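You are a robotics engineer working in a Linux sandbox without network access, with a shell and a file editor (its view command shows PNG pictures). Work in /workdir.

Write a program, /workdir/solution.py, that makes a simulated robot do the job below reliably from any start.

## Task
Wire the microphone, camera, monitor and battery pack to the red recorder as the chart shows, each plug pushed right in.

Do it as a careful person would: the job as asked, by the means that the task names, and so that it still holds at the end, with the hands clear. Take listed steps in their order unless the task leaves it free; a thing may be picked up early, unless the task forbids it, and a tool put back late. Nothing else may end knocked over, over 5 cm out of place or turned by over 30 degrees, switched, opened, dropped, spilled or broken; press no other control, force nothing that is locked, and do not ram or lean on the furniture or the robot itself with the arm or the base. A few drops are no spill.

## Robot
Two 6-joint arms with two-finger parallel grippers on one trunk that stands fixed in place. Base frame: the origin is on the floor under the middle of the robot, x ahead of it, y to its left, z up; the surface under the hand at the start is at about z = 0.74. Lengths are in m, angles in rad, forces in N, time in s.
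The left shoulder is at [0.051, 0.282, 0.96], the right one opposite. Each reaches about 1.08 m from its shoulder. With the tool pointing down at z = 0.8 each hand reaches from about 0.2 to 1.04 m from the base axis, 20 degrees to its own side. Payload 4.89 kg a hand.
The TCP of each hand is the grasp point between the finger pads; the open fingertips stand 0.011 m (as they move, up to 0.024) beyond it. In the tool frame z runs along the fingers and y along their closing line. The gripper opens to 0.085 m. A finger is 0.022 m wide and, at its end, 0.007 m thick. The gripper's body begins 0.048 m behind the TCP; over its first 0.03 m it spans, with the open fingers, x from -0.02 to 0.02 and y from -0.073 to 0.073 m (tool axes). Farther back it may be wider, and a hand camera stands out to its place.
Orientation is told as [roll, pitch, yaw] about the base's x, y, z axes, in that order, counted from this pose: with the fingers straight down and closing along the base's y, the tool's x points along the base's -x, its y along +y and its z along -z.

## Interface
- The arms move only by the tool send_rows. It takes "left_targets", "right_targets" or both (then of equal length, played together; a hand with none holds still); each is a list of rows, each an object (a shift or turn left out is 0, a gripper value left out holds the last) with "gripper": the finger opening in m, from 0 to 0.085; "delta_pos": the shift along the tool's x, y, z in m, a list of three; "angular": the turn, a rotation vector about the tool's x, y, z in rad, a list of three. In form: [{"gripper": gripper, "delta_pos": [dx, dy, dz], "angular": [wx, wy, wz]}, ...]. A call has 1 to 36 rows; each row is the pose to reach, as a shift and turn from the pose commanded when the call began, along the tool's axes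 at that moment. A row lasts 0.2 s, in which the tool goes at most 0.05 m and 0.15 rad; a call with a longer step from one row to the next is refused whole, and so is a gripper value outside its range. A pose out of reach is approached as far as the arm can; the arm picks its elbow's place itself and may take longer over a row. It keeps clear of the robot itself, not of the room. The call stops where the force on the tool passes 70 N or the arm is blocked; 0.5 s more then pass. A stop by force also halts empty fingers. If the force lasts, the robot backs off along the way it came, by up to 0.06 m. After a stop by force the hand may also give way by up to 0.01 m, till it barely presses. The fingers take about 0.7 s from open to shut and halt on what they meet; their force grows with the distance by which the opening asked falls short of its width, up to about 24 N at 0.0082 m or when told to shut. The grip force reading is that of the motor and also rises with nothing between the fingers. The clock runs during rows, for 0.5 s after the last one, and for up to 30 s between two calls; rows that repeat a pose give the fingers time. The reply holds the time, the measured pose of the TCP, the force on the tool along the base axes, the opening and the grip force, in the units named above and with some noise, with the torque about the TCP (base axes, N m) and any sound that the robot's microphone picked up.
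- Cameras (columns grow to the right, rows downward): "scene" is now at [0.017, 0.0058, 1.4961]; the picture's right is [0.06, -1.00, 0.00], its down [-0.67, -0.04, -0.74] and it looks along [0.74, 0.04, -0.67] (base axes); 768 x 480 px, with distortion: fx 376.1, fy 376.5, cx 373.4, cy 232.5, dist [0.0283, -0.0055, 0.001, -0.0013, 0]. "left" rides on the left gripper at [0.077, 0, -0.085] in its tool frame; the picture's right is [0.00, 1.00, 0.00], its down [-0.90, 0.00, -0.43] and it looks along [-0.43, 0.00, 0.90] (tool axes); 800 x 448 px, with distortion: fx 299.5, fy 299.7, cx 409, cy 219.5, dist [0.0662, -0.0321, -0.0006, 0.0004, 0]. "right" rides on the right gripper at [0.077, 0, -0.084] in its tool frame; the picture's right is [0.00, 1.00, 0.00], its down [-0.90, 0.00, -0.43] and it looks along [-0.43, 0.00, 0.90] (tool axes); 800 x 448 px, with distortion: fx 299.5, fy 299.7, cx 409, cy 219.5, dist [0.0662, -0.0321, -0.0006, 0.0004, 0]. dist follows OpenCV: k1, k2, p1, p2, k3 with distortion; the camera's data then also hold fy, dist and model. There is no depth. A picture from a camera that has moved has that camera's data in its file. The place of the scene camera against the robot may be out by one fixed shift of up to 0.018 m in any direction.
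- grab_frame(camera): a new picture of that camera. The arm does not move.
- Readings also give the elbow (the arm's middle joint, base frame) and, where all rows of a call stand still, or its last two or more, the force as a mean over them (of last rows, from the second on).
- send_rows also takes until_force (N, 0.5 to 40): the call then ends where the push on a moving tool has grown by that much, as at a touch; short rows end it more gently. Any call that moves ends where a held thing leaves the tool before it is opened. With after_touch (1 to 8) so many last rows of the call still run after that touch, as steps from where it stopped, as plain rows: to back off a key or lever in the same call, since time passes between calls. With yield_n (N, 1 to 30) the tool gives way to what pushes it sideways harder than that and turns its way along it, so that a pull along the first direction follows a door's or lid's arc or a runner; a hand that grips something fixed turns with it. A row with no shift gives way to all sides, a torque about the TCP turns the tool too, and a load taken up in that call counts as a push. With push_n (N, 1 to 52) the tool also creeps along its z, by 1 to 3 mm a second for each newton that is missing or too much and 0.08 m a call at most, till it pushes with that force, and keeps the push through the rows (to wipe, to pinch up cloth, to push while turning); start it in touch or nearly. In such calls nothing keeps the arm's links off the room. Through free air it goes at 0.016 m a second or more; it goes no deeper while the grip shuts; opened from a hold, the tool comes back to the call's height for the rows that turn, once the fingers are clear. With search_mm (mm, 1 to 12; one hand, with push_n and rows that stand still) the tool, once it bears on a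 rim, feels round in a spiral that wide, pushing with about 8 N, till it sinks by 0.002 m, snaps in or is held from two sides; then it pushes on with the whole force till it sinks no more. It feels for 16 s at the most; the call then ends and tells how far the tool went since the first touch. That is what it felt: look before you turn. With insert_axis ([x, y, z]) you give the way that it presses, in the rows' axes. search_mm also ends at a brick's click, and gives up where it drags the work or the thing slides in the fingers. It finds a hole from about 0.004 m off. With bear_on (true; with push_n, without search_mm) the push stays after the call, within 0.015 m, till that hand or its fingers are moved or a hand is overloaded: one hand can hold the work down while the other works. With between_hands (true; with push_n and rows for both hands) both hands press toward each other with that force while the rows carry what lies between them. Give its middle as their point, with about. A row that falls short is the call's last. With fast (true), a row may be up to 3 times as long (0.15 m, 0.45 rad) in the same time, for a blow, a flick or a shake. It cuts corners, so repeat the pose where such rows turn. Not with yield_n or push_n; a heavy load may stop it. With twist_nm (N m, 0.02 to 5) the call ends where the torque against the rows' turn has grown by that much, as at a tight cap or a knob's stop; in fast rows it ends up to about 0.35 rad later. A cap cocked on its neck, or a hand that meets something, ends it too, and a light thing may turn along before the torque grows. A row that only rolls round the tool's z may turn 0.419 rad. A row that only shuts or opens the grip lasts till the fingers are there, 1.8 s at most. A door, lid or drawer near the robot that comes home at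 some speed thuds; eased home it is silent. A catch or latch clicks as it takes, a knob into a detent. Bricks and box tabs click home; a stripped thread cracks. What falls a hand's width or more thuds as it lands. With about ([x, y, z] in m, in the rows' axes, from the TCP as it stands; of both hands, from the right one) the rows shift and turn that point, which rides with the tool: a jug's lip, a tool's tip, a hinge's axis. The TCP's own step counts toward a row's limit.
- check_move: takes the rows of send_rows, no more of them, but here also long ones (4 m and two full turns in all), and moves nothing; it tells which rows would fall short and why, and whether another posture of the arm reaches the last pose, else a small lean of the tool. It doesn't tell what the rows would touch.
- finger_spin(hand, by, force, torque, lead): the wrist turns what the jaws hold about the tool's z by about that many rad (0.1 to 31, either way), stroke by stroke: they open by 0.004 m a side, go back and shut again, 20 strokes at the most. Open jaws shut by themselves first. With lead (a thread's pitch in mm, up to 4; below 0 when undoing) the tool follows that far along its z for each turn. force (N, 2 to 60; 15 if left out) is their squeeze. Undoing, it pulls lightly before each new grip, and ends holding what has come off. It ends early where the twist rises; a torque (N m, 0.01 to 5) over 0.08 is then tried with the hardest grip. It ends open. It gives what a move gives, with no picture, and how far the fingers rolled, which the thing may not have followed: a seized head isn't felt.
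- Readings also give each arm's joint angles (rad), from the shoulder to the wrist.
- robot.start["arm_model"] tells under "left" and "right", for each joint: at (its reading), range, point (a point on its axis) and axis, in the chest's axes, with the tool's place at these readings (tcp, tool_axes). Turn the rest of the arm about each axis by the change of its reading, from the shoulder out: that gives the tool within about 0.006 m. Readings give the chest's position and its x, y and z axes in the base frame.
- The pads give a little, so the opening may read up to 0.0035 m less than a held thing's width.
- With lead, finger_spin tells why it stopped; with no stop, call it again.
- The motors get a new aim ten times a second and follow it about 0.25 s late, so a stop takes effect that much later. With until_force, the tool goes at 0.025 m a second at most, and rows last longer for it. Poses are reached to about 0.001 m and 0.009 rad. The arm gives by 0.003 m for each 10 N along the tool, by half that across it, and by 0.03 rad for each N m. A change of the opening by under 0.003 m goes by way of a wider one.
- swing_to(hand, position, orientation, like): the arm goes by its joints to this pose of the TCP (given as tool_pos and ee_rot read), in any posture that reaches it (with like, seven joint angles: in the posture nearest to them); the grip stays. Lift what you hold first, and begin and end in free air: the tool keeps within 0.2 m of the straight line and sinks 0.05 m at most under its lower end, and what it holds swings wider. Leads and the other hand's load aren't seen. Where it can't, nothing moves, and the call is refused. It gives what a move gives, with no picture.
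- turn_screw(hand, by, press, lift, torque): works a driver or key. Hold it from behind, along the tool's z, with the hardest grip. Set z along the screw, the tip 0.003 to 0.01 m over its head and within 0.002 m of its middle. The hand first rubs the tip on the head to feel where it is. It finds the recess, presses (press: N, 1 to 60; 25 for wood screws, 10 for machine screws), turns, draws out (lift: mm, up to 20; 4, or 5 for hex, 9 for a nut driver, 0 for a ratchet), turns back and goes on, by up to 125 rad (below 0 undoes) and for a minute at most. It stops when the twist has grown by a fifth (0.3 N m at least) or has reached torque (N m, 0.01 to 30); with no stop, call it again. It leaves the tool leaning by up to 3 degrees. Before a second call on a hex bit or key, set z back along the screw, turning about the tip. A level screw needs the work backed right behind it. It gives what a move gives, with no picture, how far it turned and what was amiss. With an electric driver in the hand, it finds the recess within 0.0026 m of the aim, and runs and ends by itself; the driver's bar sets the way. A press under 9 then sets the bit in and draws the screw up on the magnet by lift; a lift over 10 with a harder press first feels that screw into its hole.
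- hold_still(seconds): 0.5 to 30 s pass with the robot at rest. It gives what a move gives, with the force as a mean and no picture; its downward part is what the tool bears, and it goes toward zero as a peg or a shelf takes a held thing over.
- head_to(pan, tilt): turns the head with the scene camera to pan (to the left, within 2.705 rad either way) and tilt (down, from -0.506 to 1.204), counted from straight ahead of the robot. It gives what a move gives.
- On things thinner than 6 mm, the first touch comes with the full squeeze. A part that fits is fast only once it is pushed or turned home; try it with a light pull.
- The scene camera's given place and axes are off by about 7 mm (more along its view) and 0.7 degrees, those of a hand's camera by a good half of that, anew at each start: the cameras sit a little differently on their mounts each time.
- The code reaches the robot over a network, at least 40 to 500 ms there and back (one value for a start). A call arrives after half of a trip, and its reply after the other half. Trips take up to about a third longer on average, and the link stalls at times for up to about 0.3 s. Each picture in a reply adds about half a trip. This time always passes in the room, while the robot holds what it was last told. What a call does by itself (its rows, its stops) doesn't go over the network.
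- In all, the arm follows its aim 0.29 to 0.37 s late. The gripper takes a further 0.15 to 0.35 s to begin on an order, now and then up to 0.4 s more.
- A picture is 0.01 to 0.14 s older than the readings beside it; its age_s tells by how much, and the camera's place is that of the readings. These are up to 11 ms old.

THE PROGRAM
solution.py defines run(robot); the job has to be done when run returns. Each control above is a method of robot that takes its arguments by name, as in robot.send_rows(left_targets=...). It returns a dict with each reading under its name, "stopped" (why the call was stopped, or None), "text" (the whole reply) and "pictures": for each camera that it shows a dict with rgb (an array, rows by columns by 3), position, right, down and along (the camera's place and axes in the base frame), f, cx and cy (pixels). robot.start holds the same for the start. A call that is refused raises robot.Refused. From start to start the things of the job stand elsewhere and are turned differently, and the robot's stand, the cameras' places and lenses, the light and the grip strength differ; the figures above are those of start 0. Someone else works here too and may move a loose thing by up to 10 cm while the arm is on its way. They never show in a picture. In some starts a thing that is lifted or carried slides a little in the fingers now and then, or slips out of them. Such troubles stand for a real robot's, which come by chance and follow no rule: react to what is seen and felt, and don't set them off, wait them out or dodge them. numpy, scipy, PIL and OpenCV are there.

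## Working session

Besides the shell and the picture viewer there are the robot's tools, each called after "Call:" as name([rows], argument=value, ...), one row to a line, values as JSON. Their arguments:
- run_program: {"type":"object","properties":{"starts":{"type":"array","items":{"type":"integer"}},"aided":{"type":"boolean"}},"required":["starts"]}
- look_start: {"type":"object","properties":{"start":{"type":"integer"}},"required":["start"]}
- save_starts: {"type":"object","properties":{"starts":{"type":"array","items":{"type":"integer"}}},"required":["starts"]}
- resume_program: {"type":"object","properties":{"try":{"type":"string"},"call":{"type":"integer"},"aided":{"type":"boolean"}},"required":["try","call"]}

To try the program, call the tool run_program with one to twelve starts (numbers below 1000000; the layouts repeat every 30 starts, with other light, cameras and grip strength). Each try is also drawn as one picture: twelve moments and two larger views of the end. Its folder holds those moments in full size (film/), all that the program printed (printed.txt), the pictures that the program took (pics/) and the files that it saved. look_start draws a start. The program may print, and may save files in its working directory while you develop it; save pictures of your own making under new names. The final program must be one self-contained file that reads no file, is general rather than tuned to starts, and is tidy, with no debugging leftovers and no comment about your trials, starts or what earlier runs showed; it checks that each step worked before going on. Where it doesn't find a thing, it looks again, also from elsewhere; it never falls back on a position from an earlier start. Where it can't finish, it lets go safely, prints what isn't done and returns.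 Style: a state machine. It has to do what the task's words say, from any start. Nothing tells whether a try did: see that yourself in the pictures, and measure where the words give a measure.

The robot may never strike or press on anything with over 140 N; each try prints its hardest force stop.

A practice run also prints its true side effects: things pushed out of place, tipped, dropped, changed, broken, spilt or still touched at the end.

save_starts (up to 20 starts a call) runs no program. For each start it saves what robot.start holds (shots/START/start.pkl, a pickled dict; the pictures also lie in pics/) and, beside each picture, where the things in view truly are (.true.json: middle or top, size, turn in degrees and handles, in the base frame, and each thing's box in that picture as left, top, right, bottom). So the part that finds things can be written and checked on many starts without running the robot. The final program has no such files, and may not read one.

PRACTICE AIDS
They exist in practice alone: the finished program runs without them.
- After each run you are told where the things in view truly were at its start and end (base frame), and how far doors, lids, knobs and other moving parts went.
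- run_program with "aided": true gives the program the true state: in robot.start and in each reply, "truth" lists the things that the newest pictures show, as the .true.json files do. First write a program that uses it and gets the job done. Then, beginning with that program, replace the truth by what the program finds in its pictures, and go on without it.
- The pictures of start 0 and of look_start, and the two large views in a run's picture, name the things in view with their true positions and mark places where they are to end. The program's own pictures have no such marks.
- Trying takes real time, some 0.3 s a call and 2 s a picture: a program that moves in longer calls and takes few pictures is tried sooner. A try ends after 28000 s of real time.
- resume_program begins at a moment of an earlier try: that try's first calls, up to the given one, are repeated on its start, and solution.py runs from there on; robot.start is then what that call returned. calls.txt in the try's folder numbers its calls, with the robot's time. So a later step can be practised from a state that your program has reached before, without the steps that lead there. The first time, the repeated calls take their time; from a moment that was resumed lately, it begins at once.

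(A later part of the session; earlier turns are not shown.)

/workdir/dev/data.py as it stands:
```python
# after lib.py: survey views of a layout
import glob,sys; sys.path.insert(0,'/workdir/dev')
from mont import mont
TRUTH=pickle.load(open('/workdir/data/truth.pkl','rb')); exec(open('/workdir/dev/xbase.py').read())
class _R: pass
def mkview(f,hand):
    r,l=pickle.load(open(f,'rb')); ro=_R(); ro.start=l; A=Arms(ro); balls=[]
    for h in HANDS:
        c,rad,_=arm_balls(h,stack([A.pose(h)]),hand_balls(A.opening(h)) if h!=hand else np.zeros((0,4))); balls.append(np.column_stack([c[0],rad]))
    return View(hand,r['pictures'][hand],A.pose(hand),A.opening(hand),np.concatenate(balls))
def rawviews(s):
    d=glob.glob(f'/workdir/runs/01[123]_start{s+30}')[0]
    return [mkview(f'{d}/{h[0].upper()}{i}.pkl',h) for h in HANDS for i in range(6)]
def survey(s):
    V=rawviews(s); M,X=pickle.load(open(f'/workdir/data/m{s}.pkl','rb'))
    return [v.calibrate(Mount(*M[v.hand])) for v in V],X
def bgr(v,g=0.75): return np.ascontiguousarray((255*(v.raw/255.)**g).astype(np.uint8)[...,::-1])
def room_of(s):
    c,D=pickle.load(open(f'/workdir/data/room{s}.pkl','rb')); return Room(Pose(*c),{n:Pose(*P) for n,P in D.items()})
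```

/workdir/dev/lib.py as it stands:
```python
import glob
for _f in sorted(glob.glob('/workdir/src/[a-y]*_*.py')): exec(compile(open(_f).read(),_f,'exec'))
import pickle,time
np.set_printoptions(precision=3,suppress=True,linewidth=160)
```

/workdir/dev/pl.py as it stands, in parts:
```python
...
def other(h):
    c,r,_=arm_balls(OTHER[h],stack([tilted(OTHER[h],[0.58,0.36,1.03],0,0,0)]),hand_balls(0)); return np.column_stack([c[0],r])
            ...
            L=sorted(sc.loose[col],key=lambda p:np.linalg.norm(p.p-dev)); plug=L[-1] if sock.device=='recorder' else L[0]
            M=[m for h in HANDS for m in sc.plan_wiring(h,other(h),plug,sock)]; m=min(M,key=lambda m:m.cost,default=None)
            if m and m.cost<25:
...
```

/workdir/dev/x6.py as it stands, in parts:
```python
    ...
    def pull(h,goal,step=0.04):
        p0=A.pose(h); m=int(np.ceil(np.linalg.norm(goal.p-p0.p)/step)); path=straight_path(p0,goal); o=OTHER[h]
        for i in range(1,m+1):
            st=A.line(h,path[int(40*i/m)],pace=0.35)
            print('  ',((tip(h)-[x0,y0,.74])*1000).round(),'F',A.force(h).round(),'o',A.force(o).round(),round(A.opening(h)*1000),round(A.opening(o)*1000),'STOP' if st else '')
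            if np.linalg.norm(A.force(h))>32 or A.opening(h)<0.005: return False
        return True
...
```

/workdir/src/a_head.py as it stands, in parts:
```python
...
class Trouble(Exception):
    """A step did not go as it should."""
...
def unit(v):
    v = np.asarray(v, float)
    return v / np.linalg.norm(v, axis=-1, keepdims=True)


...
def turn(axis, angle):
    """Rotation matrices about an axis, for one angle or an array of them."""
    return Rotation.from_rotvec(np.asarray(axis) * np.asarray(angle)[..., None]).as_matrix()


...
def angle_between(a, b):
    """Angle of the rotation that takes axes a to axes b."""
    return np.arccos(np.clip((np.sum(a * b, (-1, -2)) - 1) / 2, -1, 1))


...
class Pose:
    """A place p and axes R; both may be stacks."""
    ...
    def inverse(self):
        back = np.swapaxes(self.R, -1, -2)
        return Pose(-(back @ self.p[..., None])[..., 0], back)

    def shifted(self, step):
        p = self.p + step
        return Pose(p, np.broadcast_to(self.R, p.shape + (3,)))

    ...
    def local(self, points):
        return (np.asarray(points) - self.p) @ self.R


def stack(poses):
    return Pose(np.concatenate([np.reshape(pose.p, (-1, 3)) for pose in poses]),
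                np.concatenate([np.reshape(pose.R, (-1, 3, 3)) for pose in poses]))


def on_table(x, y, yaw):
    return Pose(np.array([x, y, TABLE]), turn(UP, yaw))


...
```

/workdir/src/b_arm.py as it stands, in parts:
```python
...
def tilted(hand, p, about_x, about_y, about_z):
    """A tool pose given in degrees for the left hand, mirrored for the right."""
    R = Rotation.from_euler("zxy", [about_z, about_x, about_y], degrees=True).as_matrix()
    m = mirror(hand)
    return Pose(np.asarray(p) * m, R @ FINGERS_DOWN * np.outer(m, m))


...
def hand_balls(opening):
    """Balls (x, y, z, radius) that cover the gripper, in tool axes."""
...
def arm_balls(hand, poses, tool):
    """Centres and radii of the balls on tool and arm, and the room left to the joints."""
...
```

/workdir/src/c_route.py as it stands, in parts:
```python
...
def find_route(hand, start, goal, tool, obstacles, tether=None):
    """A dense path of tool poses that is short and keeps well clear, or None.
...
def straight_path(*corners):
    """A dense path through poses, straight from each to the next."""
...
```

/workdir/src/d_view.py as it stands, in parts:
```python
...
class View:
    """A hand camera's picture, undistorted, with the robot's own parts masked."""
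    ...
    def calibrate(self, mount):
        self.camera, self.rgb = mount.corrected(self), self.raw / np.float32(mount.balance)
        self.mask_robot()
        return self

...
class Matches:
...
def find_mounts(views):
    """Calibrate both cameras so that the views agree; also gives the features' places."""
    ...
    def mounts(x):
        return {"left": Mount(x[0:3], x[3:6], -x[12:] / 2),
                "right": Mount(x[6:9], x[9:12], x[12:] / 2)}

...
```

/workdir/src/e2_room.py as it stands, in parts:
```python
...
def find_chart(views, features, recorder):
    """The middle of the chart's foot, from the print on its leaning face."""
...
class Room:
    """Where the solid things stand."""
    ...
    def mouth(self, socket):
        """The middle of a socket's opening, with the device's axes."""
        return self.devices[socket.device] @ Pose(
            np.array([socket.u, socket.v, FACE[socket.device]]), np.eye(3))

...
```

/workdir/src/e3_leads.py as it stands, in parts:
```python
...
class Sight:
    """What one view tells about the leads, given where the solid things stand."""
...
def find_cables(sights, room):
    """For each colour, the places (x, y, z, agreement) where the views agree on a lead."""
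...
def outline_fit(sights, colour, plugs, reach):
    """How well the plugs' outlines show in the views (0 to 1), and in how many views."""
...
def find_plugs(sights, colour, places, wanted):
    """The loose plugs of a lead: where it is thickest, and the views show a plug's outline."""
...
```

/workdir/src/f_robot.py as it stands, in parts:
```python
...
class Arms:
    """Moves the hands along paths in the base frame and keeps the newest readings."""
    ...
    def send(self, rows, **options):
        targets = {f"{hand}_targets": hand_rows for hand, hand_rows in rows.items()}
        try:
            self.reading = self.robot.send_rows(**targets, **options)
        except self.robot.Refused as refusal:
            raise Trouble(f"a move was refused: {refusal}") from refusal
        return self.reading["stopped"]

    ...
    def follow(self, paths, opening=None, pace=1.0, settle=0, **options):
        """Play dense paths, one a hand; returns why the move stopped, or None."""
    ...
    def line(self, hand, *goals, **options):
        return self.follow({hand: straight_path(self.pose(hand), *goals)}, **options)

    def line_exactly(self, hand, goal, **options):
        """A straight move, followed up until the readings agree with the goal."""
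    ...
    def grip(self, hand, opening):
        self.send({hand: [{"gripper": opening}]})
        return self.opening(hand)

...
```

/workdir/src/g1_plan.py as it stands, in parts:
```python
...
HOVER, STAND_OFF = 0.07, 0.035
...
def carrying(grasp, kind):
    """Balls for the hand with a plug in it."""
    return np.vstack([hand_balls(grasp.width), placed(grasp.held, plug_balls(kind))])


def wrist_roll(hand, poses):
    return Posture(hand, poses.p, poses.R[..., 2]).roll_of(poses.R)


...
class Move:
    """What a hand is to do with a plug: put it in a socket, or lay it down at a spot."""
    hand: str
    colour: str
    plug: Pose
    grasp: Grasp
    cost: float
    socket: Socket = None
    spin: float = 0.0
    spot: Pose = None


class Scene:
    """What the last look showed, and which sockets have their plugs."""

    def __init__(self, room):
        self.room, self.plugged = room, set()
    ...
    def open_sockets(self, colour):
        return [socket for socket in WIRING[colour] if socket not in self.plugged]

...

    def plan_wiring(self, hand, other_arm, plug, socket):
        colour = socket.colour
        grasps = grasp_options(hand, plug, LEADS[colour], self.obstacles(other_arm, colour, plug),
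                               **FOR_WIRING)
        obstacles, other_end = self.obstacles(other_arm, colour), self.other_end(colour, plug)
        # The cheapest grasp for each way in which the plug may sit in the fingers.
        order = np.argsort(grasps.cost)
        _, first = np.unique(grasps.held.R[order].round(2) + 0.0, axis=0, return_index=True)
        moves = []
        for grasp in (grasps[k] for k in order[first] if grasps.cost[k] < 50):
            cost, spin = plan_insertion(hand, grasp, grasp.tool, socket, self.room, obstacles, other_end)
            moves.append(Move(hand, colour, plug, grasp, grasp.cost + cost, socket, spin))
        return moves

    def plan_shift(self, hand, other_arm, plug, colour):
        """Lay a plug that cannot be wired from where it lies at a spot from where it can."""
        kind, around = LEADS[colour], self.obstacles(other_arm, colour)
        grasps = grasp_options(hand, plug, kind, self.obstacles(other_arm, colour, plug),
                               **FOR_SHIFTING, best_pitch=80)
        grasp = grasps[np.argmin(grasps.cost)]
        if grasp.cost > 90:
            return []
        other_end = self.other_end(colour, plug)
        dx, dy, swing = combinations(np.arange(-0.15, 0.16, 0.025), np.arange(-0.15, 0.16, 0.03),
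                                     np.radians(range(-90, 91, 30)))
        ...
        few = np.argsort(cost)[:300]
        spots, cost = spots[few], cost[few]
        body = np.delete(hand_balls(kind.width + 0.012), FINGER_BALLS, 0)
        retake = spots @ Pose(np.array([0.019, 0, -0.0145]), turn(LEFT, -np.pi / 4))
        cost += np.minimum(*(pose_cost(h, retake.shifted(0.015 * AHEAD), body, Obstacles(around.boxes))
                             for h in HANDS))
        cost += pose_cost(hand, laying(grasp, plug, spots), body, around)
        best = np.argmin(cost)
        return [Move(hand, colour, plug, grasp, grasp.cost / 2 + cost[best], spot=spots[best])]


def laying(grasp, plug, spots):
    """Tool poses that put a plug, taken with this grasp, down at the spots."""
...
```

View /workdir/view/a.png

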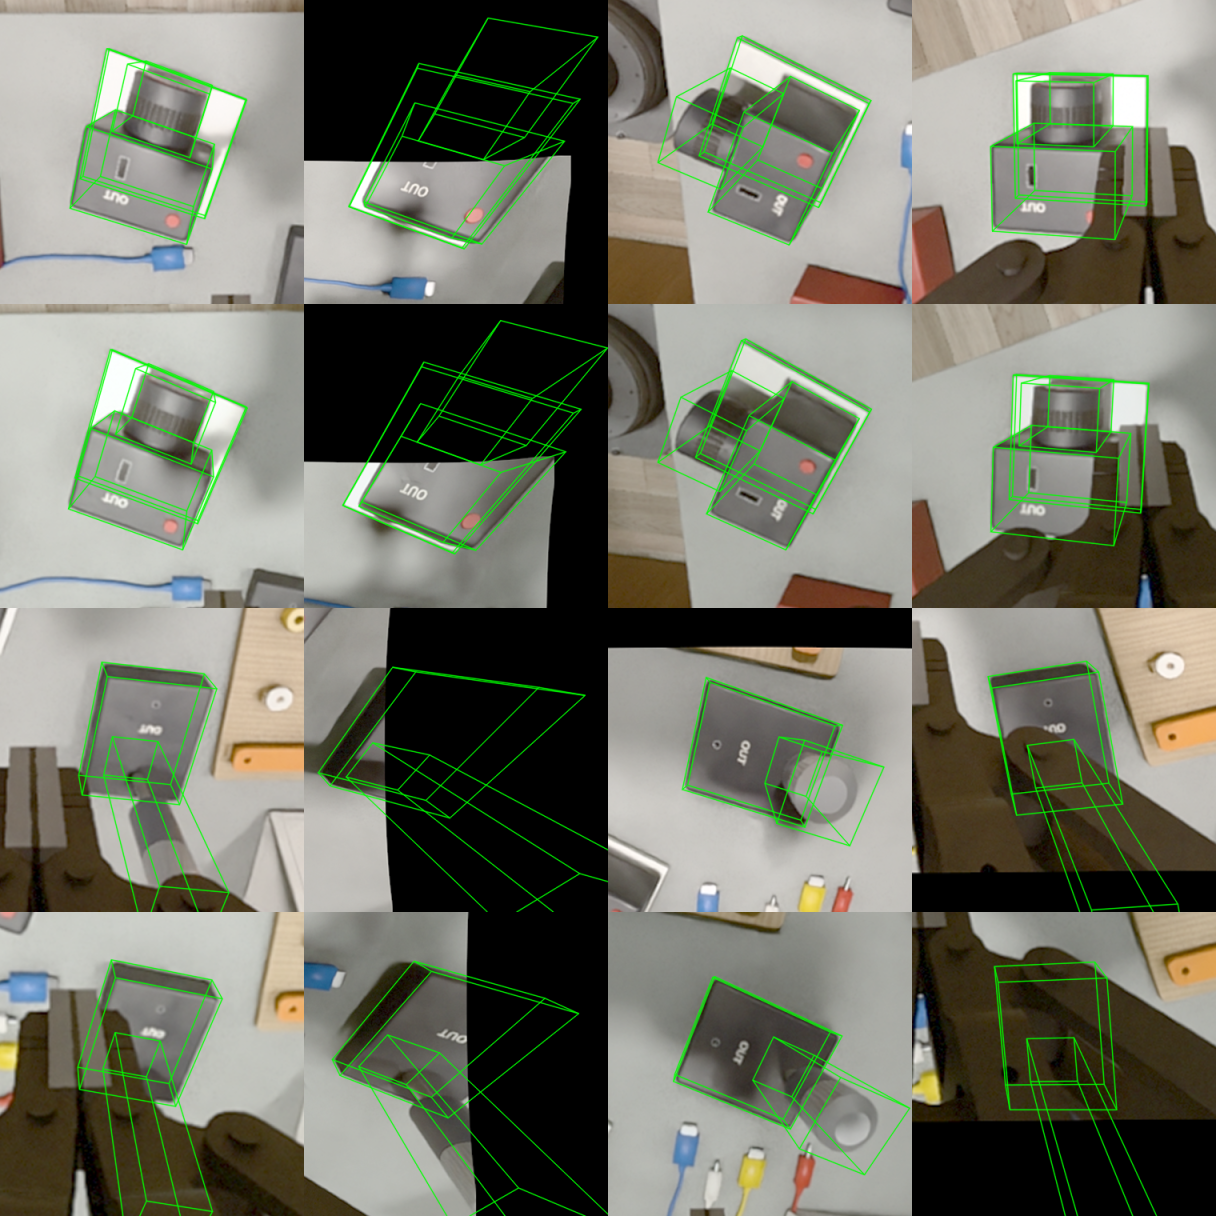

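```bash
cd /workdir; cat > src/h_job.py <<'E'
# ------------------------------------------------------------ the state machine

# Poses of the left hand (x, y, z, then degrees about x, y and z); the right mirrors them.
PARK = (0.58, 0.36, 1.03, 0, 0, 0)
SURVEY = [(0.68, 0.28, 1.02, 0, 0, 0), (0.78, 0.20, 1.0, 0, 0, 75), (0.80, 0.14, 1.0, -25, 0, 0),
          (0.87, 0.24, 1.0, 0, -25, -35), (0.82, 0.32, 1.0, 0, 0, -80), (0.66, 0.32, 1.0, 0, 22, -20)]
# These are counted from the chart's foot.
LOOKS = [(-0.18, 0.22, 1.01, -20, 5, 20), (-0.06, 0.30, 1.01, -5, -30, -85),
         (-0.30, 0.17, 1.02, -10, -25, -5)]
MORE_LOOKS = [(-0.04, 0.17, 1.0, -25, -30, -80), (-0.17, 0.36, 1.0, 0, -10, -50),
              (-0.27, 0.15, 1.0, -5, -15, -15)]
DEVICE_FIT = 0.25
SETBACKS = 14


class Job:
    """Each state is a method that does one step, checks it and returns the next state."""

    def __init__(self, robot):
        self.robot, self.arms = robot, Arms(robot)
        self.mounts = self.scene = self.move = None
        self.sights, self.holding, self.failures = [], False, []

    def run(self):
        state = self.survey
        while state:
            try:
                state = state()
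            except Trouble as trouble:
                print(f"{state.__name__}: {trouble}")
                self.failures.append(self.move)
                state = self.recover if len(self.failures) <= SETBACKS else None

    # ---- what several states need

    def arm(self, hand, with_hand=True):
        tool = hand_balls(self.arms.opening(hand)) if with_hand else np.zeros((0, 4))
        centres, radii, _ = arm_balls(hand, stack([self.arms.pose(hand)]), tool)
        return np.column_stack([centres[0], radii])

    def obstacles(self, hand, colour=None, plug=None):
        return self.scene.obstacles(self.arm(OTHER[hand]), colour, plug)

    def snap(self, hand):
        picture = self.robot.grab_frame(camera=hand)["pictures"][hand]
        view = View(hand, picture, self.arms.pose(hand), self.arms.opening(hand),
                    np.vstack([self.arm(hand, with_hand=False), self.arm(OTHER[hand])]))
        return view.calibrate(self.mounts[hand]) if self.mounts else view

    def tour(self, stations, origin=(0, 0, 0)):
        """Take both hands through poses high over the table, with a picture at each."""
        views = []
        for station in stations:
            goals = {hand: tilted(hand, station[:3], *station[3:]).shifted(origin) for hand in HANDS}
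            expect(self.arms.follow({hand: straight_path(self.arms.pose(hand), goal)
                                     for hand, goal in goals.items()}, opening=0.0, settle=1))
            views += [self.snap(hand) for hand in HANDS]
        return views

    def travel(self, hand, goal, tool, obstacles, opening=None, tether=None):
        path = find_route(hand, self.arms.pose(hand), goal, tool, obstacles, tether)
        if path is None:
            raise Trouble(f"no clear way for the {hand} hand")
        expect(self.arms.follow({hand: path}, opening, settle=1))

    def park(self, hand):
        goal = tilted(hand, PARK[:3], *PARK[3:])
        if np.linalg.norm(self.arms.pose(hand).p - goal.p) > 0.01:
            self.travel(hand, goal, hand_balls(self.arms.opening(hand)), self.obstacles(hand))

    def check_hold(self):
        if abs(self.arms.opening(self.move.hand) - self.move.grasp.width) > 0.005:
            raise Trouble(f"the {self.move.colour} plug is not in the fingers")

    def carry_to(self, goal):
        move, scene = self.move, self.scene
        kind, other_end = LEADS[move.colour], scene.other_end(move.colour, move.plug)
        slack = max(kind.length - 0.03, *(np.linalg.norm(end.p - other_end)
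                                          for end in (goal, self.arms.pose(move.hand))))
        self.travel(move.hand, goal, carrying(move.grasp, kind),
                    self.obstacles(move.hand, move.colour), tether=(other_end, slack))
        self.check_hold()

    def tool_for_socket(self, height):
        move = self.move
        plug = self.scene.room.seated(move.socket) @ Pose(np.zeros(3), turn(UP, move.spin))
        return (plug @ move.grasp.held.inverse()).shifted(height * UP)

    # ---- the states

    def survey(self):
        """Calibrate the cameras and find the devices and the chart."""
        self.mounts = None
        views = self.tour(SURVEY)
        self.mounts, features = find_mounts(views)
        views = [view.calibrate(self.mounts[view.hand]) for view in views]
        devices = {name: locate(views, name, on_table(0.83, -0.03, -np.pi / 2), (0.55, 0.2))
                   for name in FACE}
        self.scene = Scene(Room(find_chart(views, features, devices["recorder"]), devices))
        return self.look

    def look(self):
        """Find the devices, the cables and the loose plugs as they are now."""
        scene, views = self.scene, []
        for stations in (LOOKS, MORE_LOOKS):
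            views += self.tour(stations, scene.room.chart.p * [1, 1, 0])
            self.sights = scene.update(views)
            if all(len(scene.loose[colour]) == len(scene.open_sockets(colour)) for colour in LEADS):
                break
        return self.choose

    def choose(self):
        """Pick the next plug, the hand for it and the way to hold it."""
        scene = self.scene
        if len(scene.plugged) == len(SOCKETS):
            return self.finish
        self.move = scene.plan(self.failures)
        return self.approach

    def approach(self):
        """Bring the open fingers before the plug, and see that it still lies there."""
        move = self.move
        hand, grasp = move.hand, move.grasp
        self.park(OTHER[hand])
        self.travel(hand, grasp.tool.shifted(-STAND_OFF * grasp.tool.R[:, 2]), hand_balls(grasp.opening),
                    self.obstacles(hand, move.colour, move.plug), grasp.opening)
        plug = refit_plug(Sight(self.snap(hand), self.scene.room), move.colour, move.plug)
        if plug is None:
            raise Trouble(f"the {move.colour} plug is not where it was seen")
        grasp.tool, move.plug = plug @ move.plug.inverse() @ grasp.tool, plug
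        return self.take

    def take(self):
        """Close the fingers on the plug and lift it."""
        arms, hand, grasp = self.arms, self.move.hand, self.move.grasp
        along = grasp.tool.R[:, 2]
        expect(arms.line_exactly(hand, grasp.tool.shifted(-0.02 * along)))
        arms.line(hand, grasp.tool, until_force=5, settle=1)
        if np.linalg.norm(arms.pose(hand).p - grasp.tool.p) > 0.004:
            raise Trouble("the fingers met something on their way to the plug")
        if abs(grasp.roll) > 0.2:
            arms.grip(hand, grasp.width + 0.004)
            arms.line(hand, grasp.tool.shifted(-0.006 * UP), until_force=3)
        arms.grip(hand, 0.0)
        self.holding = True
        self.check_hold()
        grasp.held = Pose((arms.pose(hand).inverse() @ self.move.plug).p * [1, 0, 1], grasp.held.R)
        expect(arms.line(hand, arms.pose(hand).shifted(0.03 * UP), pace=0.4))
        self.check_hold()
        return self.aim if self.move.socket else self.lay_down

    def aim(self):
        """Carry the plug over its socket, and see where the socket is now."""
        move, room = self.move, self.scene.room
        name = move.socket.device
        self.carry_to(self.tool_for_socket(HOVER))
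        view = self.snap(move.hand)
        before = room.mouth(move.socket)
        room.devices[name] = locate([view], name, room.devices[name], (0.13, 0.13))
        if np.linalg.norm(room.mouth(move.socket).p - before.p) > 0.008:
            return self.aim
        return self.insert

    def insert(self):
        """Feel the plug into its socket, push it home and try it with a light pull."""
        arms, move = self.arms, self.move
        hand, tip = move.hand, LEADS[move.colour].tip
        seated = self.tool_for_socket(0)
        down = (seated.R.T @ -UP).tolist()
        lean = unit(seated.R[:, 2] * [1, 1, 0])
        for offset in (0, 0.005, -0.005):
            above = seated.shifted((tip + 0.005) * UP + offset * lean)
            expect(arms.line(hand, above.shifted(0.008 * UP), pace=0.6))
            expect(arms.line_exactly(hand, above))
            arms.send({hand: [{}] * 5}, push_n=15, search_mm=4, insert_axis=down)
            self.check_hold()
            if arms.pose(hand).p[2] - seated.p[2] < tip / 2 and self.holds_fast(hand):
                self.scene.plugged.add(move.socket)
                return self.let_go
            expect(arms.line(hand, arms.pose(hand).shifted((tip + 0.004) * UP), pace=0.3))
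        raise Trouble(f"the {move.socket} did not go in")

    def holds_fast(self, hand):
        """Pull lightly at the held plug; if it holds, push it again."""
        arms = self.arms
        home = arms.pose(hand)
        stopped = arms.line(hand, home.shifted(0.006 * UP), pace=0.03, until_force=4)
        if not stopped:
            return False
        arms.line(hand, home.shifted(-0.003 * UP), pace=0.03, until_force=10)
        return True

    def lay_down(self):
        """Put the held plug on the table."""
        move = self.move
        goal = laying(move.grasp, move.plug, move.spot) if move.spot else move.grasp.tool
        self.carry_to(goal.shifted(0.02 * UP))
        self.arms.line(move.hand, goal, until_force=4)
        return self.let_go

    def let_go(self):
        """Open the fingers and draw the hand back and up."""
        arms, hand = self.arms, self.move.hand
        opening = self.move.grasp.opening
        arms.grip(hand, opening)
        self.holding = False
        pose = arms.pose(hand)
        expect(arms.line(hand, pose.shifted(-0.04 * pose.R[:, 2]), pace=0.4))
        station = tilted(hand, LOOKS[0][:3], *LOOKS[0][3:]).shifted(self.scene.room.chart.p * [1, 1, 0])
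        self.scene.add_standing_cable(self.move.socket)
        self.travel(hand, station, hand_balls(opening), self.obstacles(hand))
        self.move = None
        return self.look

    def recover(self):
        """After trouble: put down what is held, get clear and look anew."""
        if not self.scene:
            return self.survey
        if not self.move:
            return self.look
        self.move.socket = self.move.spot = None
        if self.holding and self.arms.opening(self.move.hand) > 0.006:
            self.holding = False
            return self.lay_down
        return self.let_go

    def finish(self):
        for hand in HANDS:
            self.park(hand)
        return None


def expect(stopped):
    if stopped:
        raise Trouble(f"a move was stopped: {stopped}")


def run(robot):
    Job(robot).run()
E
python3 - <<'E'
s=open('/workdir/src/e1_devices.py').read()
s+='''def locate(views, name, guess, reach):
    pose, fit = find_device(views, name, guess, reach, 0.9)
    if fit < DEVICE_FIT:
        raise Trouble(f"the {name} was not found")
    return pose


'''
open('/workdir/src/e1_devices.py','w').write(s)
s=open('/workdir/src/e3_leads.py').read()
s+='''def refit_plug(sight, colour, plug):
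    """A plug's pose by a close view, at the height it had, or None if it is not there."""
    def score(plugs, size):
        return outline_fit([sight], colour, plugs, 0.001 + 0.002 * size)[0]

    rng = np.random.default_rng(0)
    best = plug
    for size in np.geomspace(1, 0.1, 8):
        x, y, yaw = size * np.array([[0.003], [0.003], [0.08]]) * rng.standard_normal((3, 200))
        plugs = stack([best, Pose(best.p + np.column_stack([x, y, 0 * x]), turn(UP, yaw) @ best.R)])
        best = plugs[np.argmax(score(plugs, size))]
    (fit,), (count,) = outline_fit([sight], colour, stack([best]), 0.0018)
    if count < 0.35:
        return plug
    return best if fit > 0.35 else None


'''
open('/workdir/src/e3_leads.py','w').write(s)
s=open('/workdir/src/g1_plan.py').read()
s=s.replace('''    def plan_wiring(self, hand, other_arm, plug, socket):
        colour = socket.colour
''','''    def update(self, views):
        """Find the devices, cables and loose plugs anew."""
        for name, pose in self.room.devices.items():
            self.room.devices[name] = locate(views, name, pose, (0.13, 0.13))
        sights = [Sight(view, self.room) for view in views]
        for colour, places in find_cables(sights, self.room).items():
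            self.cables[colour] = places[places[:, 3] > 0.7, :3]
            for socket in self.plugged & set(WIRING[colour]):
                places = places[np.linalg.norm(places[:, :3] - self.room.seated(socket).p, axis=1) > 0.04]
            self.loose[colour] = find_plugs(sights, colour, places, len(self.open_sockets(colour)))
        return sights

    def add_standing_cable(self, socket):
        """Until the next look, take a cable that was just plugged in to rise straight up."""
        if socket in self.plugged:
            rising = self.room.seated(socket).p + np.outer(np.arange(0.04, 0.1, 0.01), UP)
            self.cables[socket.colour] = rising

    def plan(self, failures):
        """The first plug in the order that can be wired well, or else brought to where it can."""
        moves = []
        for rank, socket in enumerate(socket for socket in SOCKETS if socket not in self.plugged):
            plug = self.plug_for(socket)
            if plug is None or min((move.cost for move in moves), default=99) < 8 * rank:
                continue
            options = [move for hand in HANDS for move in self.plan_wiring(hand, plug, socket)]
            if min((move.cost for move in options), default=99) > 20:
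                options += [move for hand in HANDS for move in self.plan_shift(hand, plug, socket.colour)]
            for move in options:
                move.cost += 8 * rank + 4 * sum(move.repeats(failure) for failure in failures if failure)
            moves += options
        best = min(moves, key=lambda move: move.cost, default=None)
        if best is None or best.cost > 100:
            raise Trouble("no loose plug is seen within reach")
        return best

    def plug_for(self, socket):
        """Of a lead's loose plugs, the one farther from its device is for the recorder."""
        device = self.room.mouth(WIRING[socket.colour][1]).p
        plugs = sorted(self.loose[socket.colour], key=lambda plug: np.linalg.norm(plug.p - device))
        if len(plugs) < len(self.open_sockets(socket.colour)):
            return None
        return plugs[-1 if socket.device == "recorder" else 0]

    def plan_wiring(self, hand, plug, socket):
        colour, other_arm = socket.colour, parked_arm(OTHER[hand])
''').replace('''    def plan_shift(self, hand, other_arm, plug, colour):
        """Lay a plug that cannot be wired from where it lies at a spot from where it can."""
''','''    def plan_shift(self, hand, plug, colour):
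        """Lay a plug that cannot be wired from where it lies at a spot from where it can."""
        other_arm = parked_arm(OTHER[hand])
''').replace('''    spot: Pose = None
''','''    spot: Pose = None

    def repeats(self, other):
        """How much this move is like another one."""
        same_plug = self.colour == other.colour and np.linalg.norm(self.plug.p - other.plug.p) < 0.1
        return same_plug * (1 + (angle_between(self.grasp.tool.R, other.grasp.tool.R) < 0.1))
''').replace('''def wrist_roll(''','''def parked_arm(hand):
    centres, radii, _ = arm_balls(hand, stack([tilted(hand, PARK[:3], *PARK[3:])]), hand_balls(0))
    return np.column_stack([centres[0], radii])


def wrist_roll(''').replace('grasp.cost / 2 + cost[best], spot','18 + grasp.cost / 2 + cost[best], spot')
open('/workdir/src/g1_plan.py','w').write(s)
E
cat > dev/dbg.py <<'E'

# ======== development only
import pickle,time,os
np.set_printoptions(precision=3,suppress=True,linewidth=200)
_T0=time.time(); _N=[0]; _J=[None]; _LAST={}
def _mm(v): return np.round(1000*np.asarray(v),1)
def _save(name,obj):
    _N[0]+=1; pickle.dump(obj,open(f'{_N[0]:03d}_{name}.pkl','wb'))
def _plain(o):
    if isinstance(o,Pose): return ('P',np.array(o.p),np.array(o.R))
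    if isinstance(o,Socket): return ('S',SOCKETS.index(o))
    if isinstance(o,dict): return {k:_plain(v) for k,v in o.items()}
    if isinstance(o,(list,set)): return [_plain(v) for v in o]
    if isinstance(o,(Room,Scene,Mount,Move,Grasp)): return ('O',type(o).__name__,_plain(o.__dict__))
    return o
def _unplain(o):
    if isinstance(o,tuple) and o and isinstance(o[0],str):
        if o[0]=='P': return Pose(o[1],o[2])
        if o[0]=='S': return SOCKETS[o[1]]
        if o[0]=='O':
            x=object.__new__(globals()[o[1]]); x.__dict__.update(_unplain(o[2]))
            if o[1]=='Scene': x.plugged=set(x.plugged)
            return x
    if isinstance(o,dict): return {k:_unplain(v) for k,v in o.items()}
    if isinstance(o,list): return [_unplain(v) for v in o]
    return o
class _Robot:
    def __init__(s,r): s.r=r; s.start=r.start; s.Refused=r.Refused; s.calls=0; s.pics=[]; s.truth={}
    def send_rows(s,**k):
        s.calls+=1; o=s.r.send_rows(**k)
        h='left' if 'left_targets' in k else 'right'
        _F.write(f"{s.calls} t{o.get('clock',0):.0f} {h[0]} n{len(k[h+'_targets'])} {[ (a,b) for a,b in k.items() if 'targ' not in a and 'axis' not in a]} p{_mm(o[h+'_tool_pos'])} F{np.array(o[h+'_ft_force']).round(1)} w{o[h+'_gripper_width']:.4f} {o.get('heard') or ''} {o['stopped'] or ''} {[v for a,v in o.items() if 'went' in a] or ''}\n"); _F.flush()
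        return o
    def grab_frame(s,camera):
        s.calls+=1; o=s.r.grab_frame(camera=camera); p=dict(o['pictures'][camera]); p['rgb']=cv2.imencode('.jpg',np.asarray(p['rgb'],np.uint8),[1,98,cv2.IMWRITE_JPEG_SAMPLING_FACTOR,cv2.IMWRITE_JPEG_SAMPLING_FACTOR_444])[1]
        s.pics.append((camera,p,{k:v for k,v in _J[0].arms.reading.items() if k not in('pictures','text','truth','arm_model')},o.get('truth'))); return o
def _log(*a): _F.write(' '.join(str(x) for x in a)+'\n'); _F.flush()
def _truth(r,name):
    T={tuple(t['centre']) for p in r.pics for t in (p[3] or []) if t['name']==name}; return np.array(list(T)).reshape(-1,3)
def _wrap(name):
    f=getattr(Job,name)
    def g(self):
        r=self.robot; r.pics=[]; t=time.time(); c=time.process_time(); before=_plain(dict(mounts=self.mounts,scene=self.scene,move=self.move,holding=self.holding,calls=r.calls))
        _log(f'== {name} (call {r.calls})')
        try: return f(self)
        except Trouble as e: _log('TROUBLE',e); print(f'  [call {r.calls} file {_N[0]+1}]',end=' '); raise
        finally:
            if r.pics or name=='choose': _save(name,dict(before=before,after=_plain(dict(mounts=self.mounts,scene=self.scene,move=self.move)),pics=r.pics))
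            m=self.move; sc=self.scene
            if name=='choose' and m: _log('   plan',m.hand,m.colour,m.socket or ('shift',_mm(m.spot.p-m.plug.p) if m.spot else ''),f'cost {m.grasp.cost:.1f}/{m.cost:.1f} pitch {np.degrees(np.arccos(m.grasp.held.R[2,2])):.0f} roll {np.degrees(m.grasp.roll):.0f} plug',_mm(m.plug.p),m.plug.R[:,2].round(2),'w',m.grasp.width)
            if name=='look' and sc:
                for col in LEADS:
                    T=_truth(r,col+' plug')
                    _log('  ',col,len(sc.cables[col]),[(_mm(p.p).tolist(),round(float(np.degrees(np.arcsin(p.R[2,2])))),round(float(np.degrees(np.arcsin(p.R[2,1])))),_mm(min(T-p.p,key=np.linalg.norm)).tolist() if len(T) else '') for p in sc.loose[col]])
            if name=='aim' and m and m.socket:
                P=self.arms.pose(m.hand)@m.grasp.held; T=_truth(r,m.colour+' plug'); k=LEADS[m.colour]
                if len(T): _log('   inhand err',_mm(min(P.local(T),key=np.linalg.norm)-[0,0,(k.tip-RELIEF)/2]),'mouth moved',_mm(sc.room.mouth(m.socket).p-_unplain(before['scene']).room.mouth(m.socket).p))
            _log(f'   {name} took {time.time()-t:.0f}s cpu {time.process_time()-c:.0f}s')
    g.__name__=name; setattr(Job,name,g)
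for _n in ('survey','look','choose','approach','take','aim','insert','lay_down','let_go','recover','finish','free','check'):
    if hasattr(Job,_n): _wrap(_n)
_fd=find_device
def find_device(views,name,*a):
    o=_fd(views,name,*a)
    if len(views)==1 or o[1]<0.4: _log('   device',name,len(views),round(o[1],2))
    return o
def run(robot):
    global _F
    _F=open('log.txt','w'); j=_J[0]=Job(_Robot(robot))
    try: j.run()
    finally: print('plugged',len(j.scene.plugged) if j.scene else None,'setbacks',len(j.failures),'calls',j.robot.calls,f'real {time.time()-_T0:.0f}s cpu {time.process_time():.0f}s')
E
cat > dev/mk.sh <<'E'
#!/bin/bash
cd /workdir; cat src/[a-y]*_*.py dev/dbg.py $@ > solution.py; python3 -c "import solution"
E
chmod +x dev/mk.sh; dev/mk.sh; sed -i 's/h,other(h),/h,/g' dev/pl.py; python3 dev/pl.py 0 1 2 3 5 20
```

```text
 0 |l 0+0 p45 a -99 |l 0+1 p45 a  71 |l 2+1 p35 a  81 |r 0+6 p45 a  88 |l 0+1 p45 a 171 |r 0+1 p45 a-157 |r 4+2 p45 a 171 |l 2+1 p55 a 173  1.1s
 1 |r 1+0 p45 a-104 |l 0+1 p45 a 100 |l 2+1 p35 a  76 |r 0+5 p45 a  86 |r 0+1 p45 a 166 |r 0+1 p45 a-167 |r 3+2 p55 a 166 |l 2+1 p55 a 169  1.0s
 2 |r 4+1 p35 a -86 |l 1+1 p45 a  66 |r 1+1 p35 a  94 |r 0+5 p45 a  63 |r 0+1 p45 a-176 |r 0+0 p45 a-130 |[-] Sr 22 r8 [-0.1  0. ]|l 7+1 p45 a 112  1.4s
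 3 |r 0+0 p45 a -85 |l 1+1 p45 a  77 |r 1+1 p35 a  95 |r 0+6 p45 a  81 |r 0+1 p45 a-175 |r 0+0 p45 a-146 |r 1+1 p45 a-175 |l 8+1 p45 a 114  1.0s
 5 |r 0+0 p45 a -99 |l 1+1 p45 a  98 |l 2+1 p35 a  81 |r 0+6 p45 a  93 |l 0+1 p45 a 171 |r 0+1 p45 a-145 |r 3+2 p45 a 171 |l 3+1 p45 a 152  1.1s
20 |r 1+0 p45 a -95 |l 0+1 p45 a  93 |l 2+1 p35 a  85 |r 0+6 p45 a  90 |l 0+1 p45 a 175 |r 0+1 p45 a-155 |r 3+2 p65 a 175 |l 2+1 p45 a 157  1.1s
```

Call:
run_program(starts=[0,1,3,5,20,22], aided=true)

```text
start 0: the program ran to its end; ended at 742 s after 315 calls; force stops 0; side effects: none; picture: runs/020_start0/film.png
truly, at the start (base frame, m): red lead middle [0.925, -0.005, 0.743]; red plug middle [0.925, 0.255, 0.746], turned 0.0 degrees; red plug middle [0.925, -0.265, 0.746], turned 0.0 degrees; blue lead middle [0.804, 0.003, 0.743]; blue plug middle [0.789, 0.225, 0.746], turned 4.0 degrees; blue plug middle [0.82, -0.219, 0.746], turned 4.0 degrees; white lead middle [0.855, -0.005, 0.743]; white plug middle [0.855, 0.223, 0.746], turned 0.0 degrees; white plug middle [0.855, -0.233, 0.746], turned 0.0 degrees; yellow lead middle [0.891, -0.006, 0.743]; yellow plug middle [0.893, 0.252, 0.746], turned 0.0 degrees; yellow plug middle [0.89, -0.263, 0.746], turned 0.0 degrees; camera middle [0.676, 0.225, 0.781], turned -109.0 degrees; battery pack middle [0.721, -0.269, 0.771], turned -97.0 degrees; microphone middle [0.815, 0.376, 0.82], turned -97.0 degrees; recorder middle [0.734, -0.029, 0.768], turned -99.0 degrees
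truly, at the end (base frame, m): red lead middle [0.785, 0.198, 0.875]; red plug middle [0.779, 0.38, 0.781], turned 83.0 degrees; red plug middle [0.713, 0.043, 0.799], turned -97.0 degrees; blue lead middle [0.604, 0.077, 0.807]; blue plug middle [0.68, 0.207, 0.837], turned -19.0 degrees; blue plug middle [0.652, -0.075, 0.75], turned -148.0 degrees; white lead middle [0.758, -0.14, 0.856]; white plug middle [0.701, -0.048, 0.802], turned 98.0 degrees; white plug middle [0.695, -0.266, 0.817], turned -66.0 degrees; yellow lead middle [0.827, -0.223, 0.843]; yellow plug middle [0.695, -0.094, 0.802], turned 170.0 degrees; yellow plug middle [0.842, -0.392, 0.784], turned 179.0 degrees; camera middle [0.676, 0.225, 0.781], turned -109.0 degrees; battery pack middle [0.721, -0.269, 0.771], turned -97.0 degrees; thumb nut middle [0.715, 0.48, 0.753], turned -90.0 degrees; microphone middle [0.815, 0.376, 0.82], turned -97.0 degrees
  [call 90 file 13] aim: the recorder was not found
  [call 194 file 29] aim: a move was stopped: stopped in row 9 (right hand): the held thing left the tool; the commanded pose is now the measured one
  [call 243 file 36] take: the red plug is not in the fingers
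plugged 8 setbacks 3 calls 315 real 2186s cpu 214s

start 1: the program ran to its end; ended at 665 s after 291 calls; force stops 0; side effects: none; picture: runs/020_start1/film.png
truly, at the start (base frame, m): red lead middle [0.925, -0.005, 0.743]; red plug middle [0.925, 0.255, 0.746], turned 0.0 degrees; red plug middle [0.925, -0.265, 0.746], turned 0.0 degrees; blue lead middle [0.811, -0.057, 0.743]; blue plug middle [0.819, 0.165, 0.746], turned -2.0 degrees; blue plug middle [0.804, -0.28, 0.746], turned -2.0 degrees; white lead middle [0.853, -0.046, 0.743]; white plug middle [0.856, 0.181, 0.746], turned -1.0 degrees; white plug middle [0.849, -0.274, 0.746], turned -1.0 degrees; yellow lead middle [0.89, -0.015, 0.743]; yellow plug middle [0.89, 0.242, 0.746], turned 0.0 degrees; yellow plug middle [0.89, -0.272, 0.746], turned 0.0 degrees; camera middle [0.709, 0.207, 0.781], turned -81.0 degrees; microphone middle [0.79, 0.361, 0.82], turned -85.0 degrees; thumb nut middle [0.715, 0.48, 0.753], turned -90.0 degrees; white spacer middle [0.78, 0.48, 0.757], turned -90.0 degrees
truly, at the end (base frame, m): red lead middle [0.762, 0.176, 0.862]; red plug middle [0.754, 0.358, 0.781], turned 79.0 degrees; red plug middle [0.679, 0.027, 0.801], turned -103.0 degrees; blue lead middle [0.669, -0.023, 0.786]; blue plug middle [0.639, 0.119, 0.75], turned 102.0 degrees; blue plug middle [0.8, -0.117, 0.747], turned -179.0 degrees; white lead middle [0.698, -0.195, 0.905]; white plug middle [0.657, -0.062, 0.801], turned 76.0 degrees; white plug middle [0.692, -0.328, 0.817], turned -62.0 degrees; yellow lead middle [0.737, -0.279, 0.858]; yellow plug middle [0.646, -0.107, 0.803], turned -14.0 degrees; yellow plug middle [0.877, -0.377, 0.784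], turned 175.0 degrees; battery pack middle [0.717, -0.323, 0.771], turned -77.0 degrees; thumb nut middle [0.715, 0.48, 0.753], turned -90.0 degrees; microphone middle [0.79, 0.361, 0.82], turned -85.0 degrees; thumb nut middle [0.715, 0.54, 0.753], turned -90.0 degrees
  [call 167 file 24] take: the white plug is not in the fingers
plugged 8 setbacks 1 calls 291 real 2020s cpu 197s

start 3: the program ran to its end; ended at 1161 s after 470 calls; force stops 0; side effects: none; picture: runs/020_start3/film.png
truly, at the start (base frame, m): red lead middle [0.933, -0.024, 0.743]; red plug middle [0.961, 0.234, 0.746], turned -6.0 degrees; red plug middle [0.904, -0.282, 0.746], turned -6.0 degrees; blue lead middle [0.82, -0.125, 0.743]; blue plug middle [0.82, 0.097, 0.746], turned 0.0 degrees; blue plug middle [0.82, -0.347, 0.746], turned 0.0 degrees; white lead middle [0.855, -0.105, 0.743]; white plug middle [0.855, 0.123, 0.746], turned 0.0 degrees; white plug middle [0.855, -0.333, 0.746], turned 0.0 degrees; yellow lead middle [0.89, -0.115, 0.743]; yellow plug middle [0.89, 0.142, 0.746], turned 0.0 degrees; yellow plug middle [0.89, -0.372, 0.746], turned 0.0 degrees; camera middle [0.721, 0.158, 0.781], turned -103.0 degrees; battery pack middle [0.72, -0.383, 0.771], turned -55.0 degrees; thumb nut middle [0.715, 0.38, 0.753], turned -90.0 degrees; microphone middle [0.873, 0.267, 0.82], turned -96.0 degrees
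truly, at the end (base frame, m): red lead middle [0.803, 0.037, 0.798]; red plug middle [0.93, 0.216, 0.746], turned -49.0 degrees; red plug middle [0.683, -0.04, 0.799], turned -102.0 degrees; blue lead middle [0.753, 0.025, 0.887]; blue plug middle [0.728, 0.144, 0.837], turned -13.0 degrees; blue plug middle [0.689, -0.088, 0.806], turned 5.0 degrees; white lead middle [0.705, -0.271, 0.901]; white plug middle [0.691, -0.132, 0.801], turned 95.0 degrees; white plug middle [0.667, -0.407, 0.817], turned -69.0 degrees; yellow lead middle [0.626, -0.333, 0.797]; yellow plug middle [0.694, -0.179, 0.803], turned 5.0 degrees; yellow plug middle [0.694, -0.465, 0.763], turned -114.0 degrees; microphone middle [0.873, 0.267, 0.82], turned -96.0 degrees; camera middle [0.721, 0.158, 0.781], turned -103.0 degrees; white spacer middle [0.78, 0.38, 0.757], turned -90.0 degrees; wiring chart middle [1.044, -0.11, 0.873], turned -90.0 degrees
  [call 63 file 9] take: the fingers met something on their way to the plug
  [call 82 file 12] take: the fingers met something on their way to the plug
  [call 206 file 28] insert: the white plug in battery OUT did not go in
  [call 253 file 32] insert: the blue plug in camera OUT did not go in
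  [call 322 file 40] insert: the white plug in battery OUT did not go in
  [call 402 file 51] take: the fingers met something on their way to the plug
  [call 420 file 54] take: the fingers met something on their way to the plug
  [call 439 file 57] take: the fingers met something on their way to the plug
  [call 458 file 60] take: the fingers met something on their way to the plug
  [call 460 file 60] let_go: a move was stopped: the left hand fell short
  [call 462 file 60] let_go: a move was stopped: the left hand fell short
  [call 464 file 60] let_go: a move was stopped: the left hand fell short
  [call 466 file 60] let_go: a move was stopped: the left hand fell short
  [call 468 file 60] let_go: a move was stopped: the left hand fell short
  [call 470 file 60] let_go: a move was stopped: the left hand fell short
plugged 7 setbacks 15 calls 470 real 3406s cpu 326s

start 5: the program ran to its end; ended at 900 s after 383 calls; force stops 0; side effects: none; picture: runs/020_start5/film.png
truly, at the start (base frame, m): red lead middle [0.925, -0.005, 0.743]; red plug middle [0.925, 0.255, 0.746], turned 0.0 degrees; red plug middle [0.925, -0.265, 0.746], turned 0.0 degrees; blue lead middle [0.82, -0.025, 0.743]; blue plug middle [0.82, 0.197, 0.746], turned 0.0 degrees; blue plug middle [0.82, -0.247, 0.746], turned 0.0 degrees; white lead middle [0.855, -0.005, 0.743]; white plug middle [0.855, 0.223, 0.746], turned 0.0 degrees; white plug middle [0.855, -0.233, 0.746], turned 0.0 degrees; yellow lead middle [0.89, -0.015, 0.743]; yellow plug middle [0.89, 0.242, 0.746], turned 0.0 degrees; yellow plug middle [0.89, -0.272, 0.746], turned 0.0 degrees; battery pack middle [0.692, -0.273, 0.771], turned -100.0 degrees; monitor middle [0.872, -0.377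, 0.795], turned -87.0 degrees; camera middle [0.721, 0.22, 0.781], turned -83.0 degrees; recorder middle [0.699, -0.048, 0.767], turned -99.0 degrees
truly, at the end (base frame, m): red lead middle [0.755, 0.179, 0.874]; red plug middle [0.743, 0.359, 0.781], turned 78.0 degrees; red plug middle [0.68, 0.025, 0.799], turned -100.0 degrees; blue lead middle [0.754, 0.084, 0.867]; blue plug middle [0.733, 0.208, 0.836], turned 7.0 degrees; blue plug middle [0.672, -0.021, 0.802], turned -12.0 degrees; white lead middle [0.721, -0.177, 0.877]; white plug middle [0.664, -0.065, 0.801], turned 80.0 degrees; white plug middle [0.667, -0.268, 0.818], turned -55.0 degrees; yellow lead middle [0.71, -0.294, 0.837]; yellow plug middle [0.657, -0.111, 0.802], turned -10.0 degrees; yellow plug middle [0.836, -0.379, 0.784], turned -178.0 degrees; battery pack middle [0.692, -0.273, 0.771], turned -100.0 degrees; camera middle [0.721, 0.22, 0.781], turned -83.0 degrees; microphone middle [0.778, 0.369, 0.82], turned -73.0 degrees; thumb nut middle [0.715, 0.48, 0.753], turned -90.0 degrees
  [call 39 file 5] aim: a move was stopped: stopped in row 1 (right hand): the held thing left the tool; the commanded pose is now the measured one
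  [call 81 file 9] insert: the blue plug in recorder CAMERA did not go in
  [call 129 file 16] take: the fingers met something on their way to the plug
plugged 8 setbacks 3 calls 383 real 2607s cpu 258s

start 20: the program ran to its end; ended at 804 s after 334 calls; force stops 0; side effects: none; picture: runs/020_start20/film.png
truly, at the start (base frame, m): red lead middle [0.925, -0.005, 0.743]; red plug middle [0.925, 0.255, 0.746], turned 0.0 degrees; red plug middle [0.925, -0.265, 0.746], turned 0.0 degrees; blue lead middle [0.8, 0.012, 0.743]; blue plug middle [0.811, 0.234, 0.746], turned -3.0 degrees; blue plug middle [0.79, -0.211, 0.746], turned -3.0 degrees; white lead middle [0.855, -0.005, 0.743]; white plug middle [0.855, 0.223, 0.746], turned 0.0 degrees; white plug middle [0.855, -0.233, 0.746], turned 0.0 degrees; yellow lead middle [0.89, -0.015, 0.743]; yellow plug middle [0.89, 0.242, 0.746], turned 0.0 degrees; yellow plug middle [0.89, -0.272, 0.746], turned 0.0 degrees; battery pack middle [0.688, -0.267, 0.771], turned -65.0 degrees; camera middle [0.663, 0.276, 0.781], turned -88.0 degrees; recorder middle [0.728, -0.02, 0.767], turned -95.0 degrees; monitor middle [0.881, -0.387, 0.795], turned -90.0 degrees
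truly, at the end (base frame, m): red lead middle [0.817, 0.194, 0.881]; red plug middle [0.857, 0.364, 0.786], turned 68.0 degrees; red plug middle [0.706, 0.051, 0.799], turned -93.0 degrees; blue lead middle [0.735, 0.144, 0.851]; blue plug middle [0.673, 0.263, 0.836], turned 3.0 degrees; blue plug middle [0.702, 0.005, 0.802], turned -5.0 degrees; white lead middle [0.716, -0.156, 0.906]; white plug middle [0.698, -0.04, 0.802], turned 85.0 degrees; white plug middle [0.665, -0.277, 0.818], turned -64.0 degrees; yellow lead middle [0.717, -0.267, 0.82]; yellow plug middle [0.694, -0.088, 0.802], turned -5.0 degrees; yellow plug middle [0.844, -0.385, 0.788], turned 1.0 degrees; camera middle [0.663, 0.276, 0.781], turned -88.0 degrees; battery pack middle [0.688, -0.267, 0.771], turned -65.0 degrees; thumb nut middle [0.715, 0.48, 0.753], turned -90.0 degrees; thumb nut middle [0.715, 0.54, 0.753], turned -90.0 degrees
plugged 8 setbacks 0 calls 334 real 2387s cpu 246s

start 22: the program ran to its end; ended at 2660 s after 870 calls; force stops 0; side effects: none; picture: runs/020_start22/film.png
truly, at the start (base frame, m): red lead middle [0.974, 0.059, 0.743]; red plug middle [0.984, 0.318, 0.746], turned -2.0 degrees; red plug middle [0.963, -0.201, 0.746], turned -2.0 degrees; blue lead middle [0.856, -0.009, 0.743]; blue plug middle [0.855, 0.213, 0.746], turned 0.0 degrees; blue plug middle [0.857, -0.232, 0.746], turned 0.0 degrees; white lead middle [0.898, -0.031, 0.743]; white plug middle [0.898, 0.197, 0.746], turned 0.0 degrees; white plug middle [0.898, -0.259, 0.746], turned 0.0 degrees; yellow lead middle [0.94, -0.015, 0.743]; yellow plug middle [0.94, 0.242, 0.746], turned 0.0 degrees; yellow plug middle [0.94, -0.272, 0.746],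 turned 0.0 degrees; microphone middle [0.841, 0.322, 0.82], turned -70.0 degrees; thumb nut middle [0.765, 0.48, 0.753], turned -90.0 degrees; white spacer middle [0.83, 0.48, 0.757], turned -90.0 degrees; camera middle [0.728, 0.173, 0.781], turned -81.0 degrees
truly, at the end (base frame, m): red lead middle [0.846, 0.146, 0.839]; red plug middle [0.808, 0.309, 0.786], turned 50.0 degrees; red plug middle [0.744, 0.029, 0.799], turned -92.0 degrees; blue lead middle [0.682, 0.036, 0.853]; blue plug middle [0.739, 0.161, 0.836], turned 10.0 degrees; blue plug middle [0.74, -0.017, 0.803], turned -3.0 degrees; white lead middle [0.81, -0.153, 0.837]; white plug middle [0.739, -0.063, 0.802], turned 89.0 degrees; white plug middle [0.747, -0.252, 0.818], turned -53.0 degrees; yellow lead middle [0.851, -0.274, 0.813]; yellow plug middle [0.737, -0.109, 0.802], turned -3.0 degrees; yellow plug middle [0.934, -0.39, 0.788], turned 6.0 degrees; battery pack middle [0.773, -0.256, 0.771], turned -100.0 degrees; camera middle [0.728, 0.173, 0.781], turned -81.0 degrees; thumb nut middle [0.765, 0.48, 0.753], turned -90.0 degrees; microphone middle [0.841, 0.322, 0.82], turned -70.0 degrees
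  [call 43 file 5] take: the fingers met something on their way to the plug
  [call 104 file 12] aim: the recorder was not found
  [call 162 file 20] take: the yellow plug is not in the fingers
  [call 163 file 20] lay_down: the yellow plug is not in the fingers
  [call 509 file 57] aim: the recorder was not found
  [call 724 file 82] aim: the recorder was not found
  [call 749 file 86] aim: the recorder was not found
  [call 774 file 90] aim: the recorder was not found
  [call 826 file 98] aim: the recorder was not found
plugged 8 setbacks 9 calls 870 real 6300s cpu 980s
```

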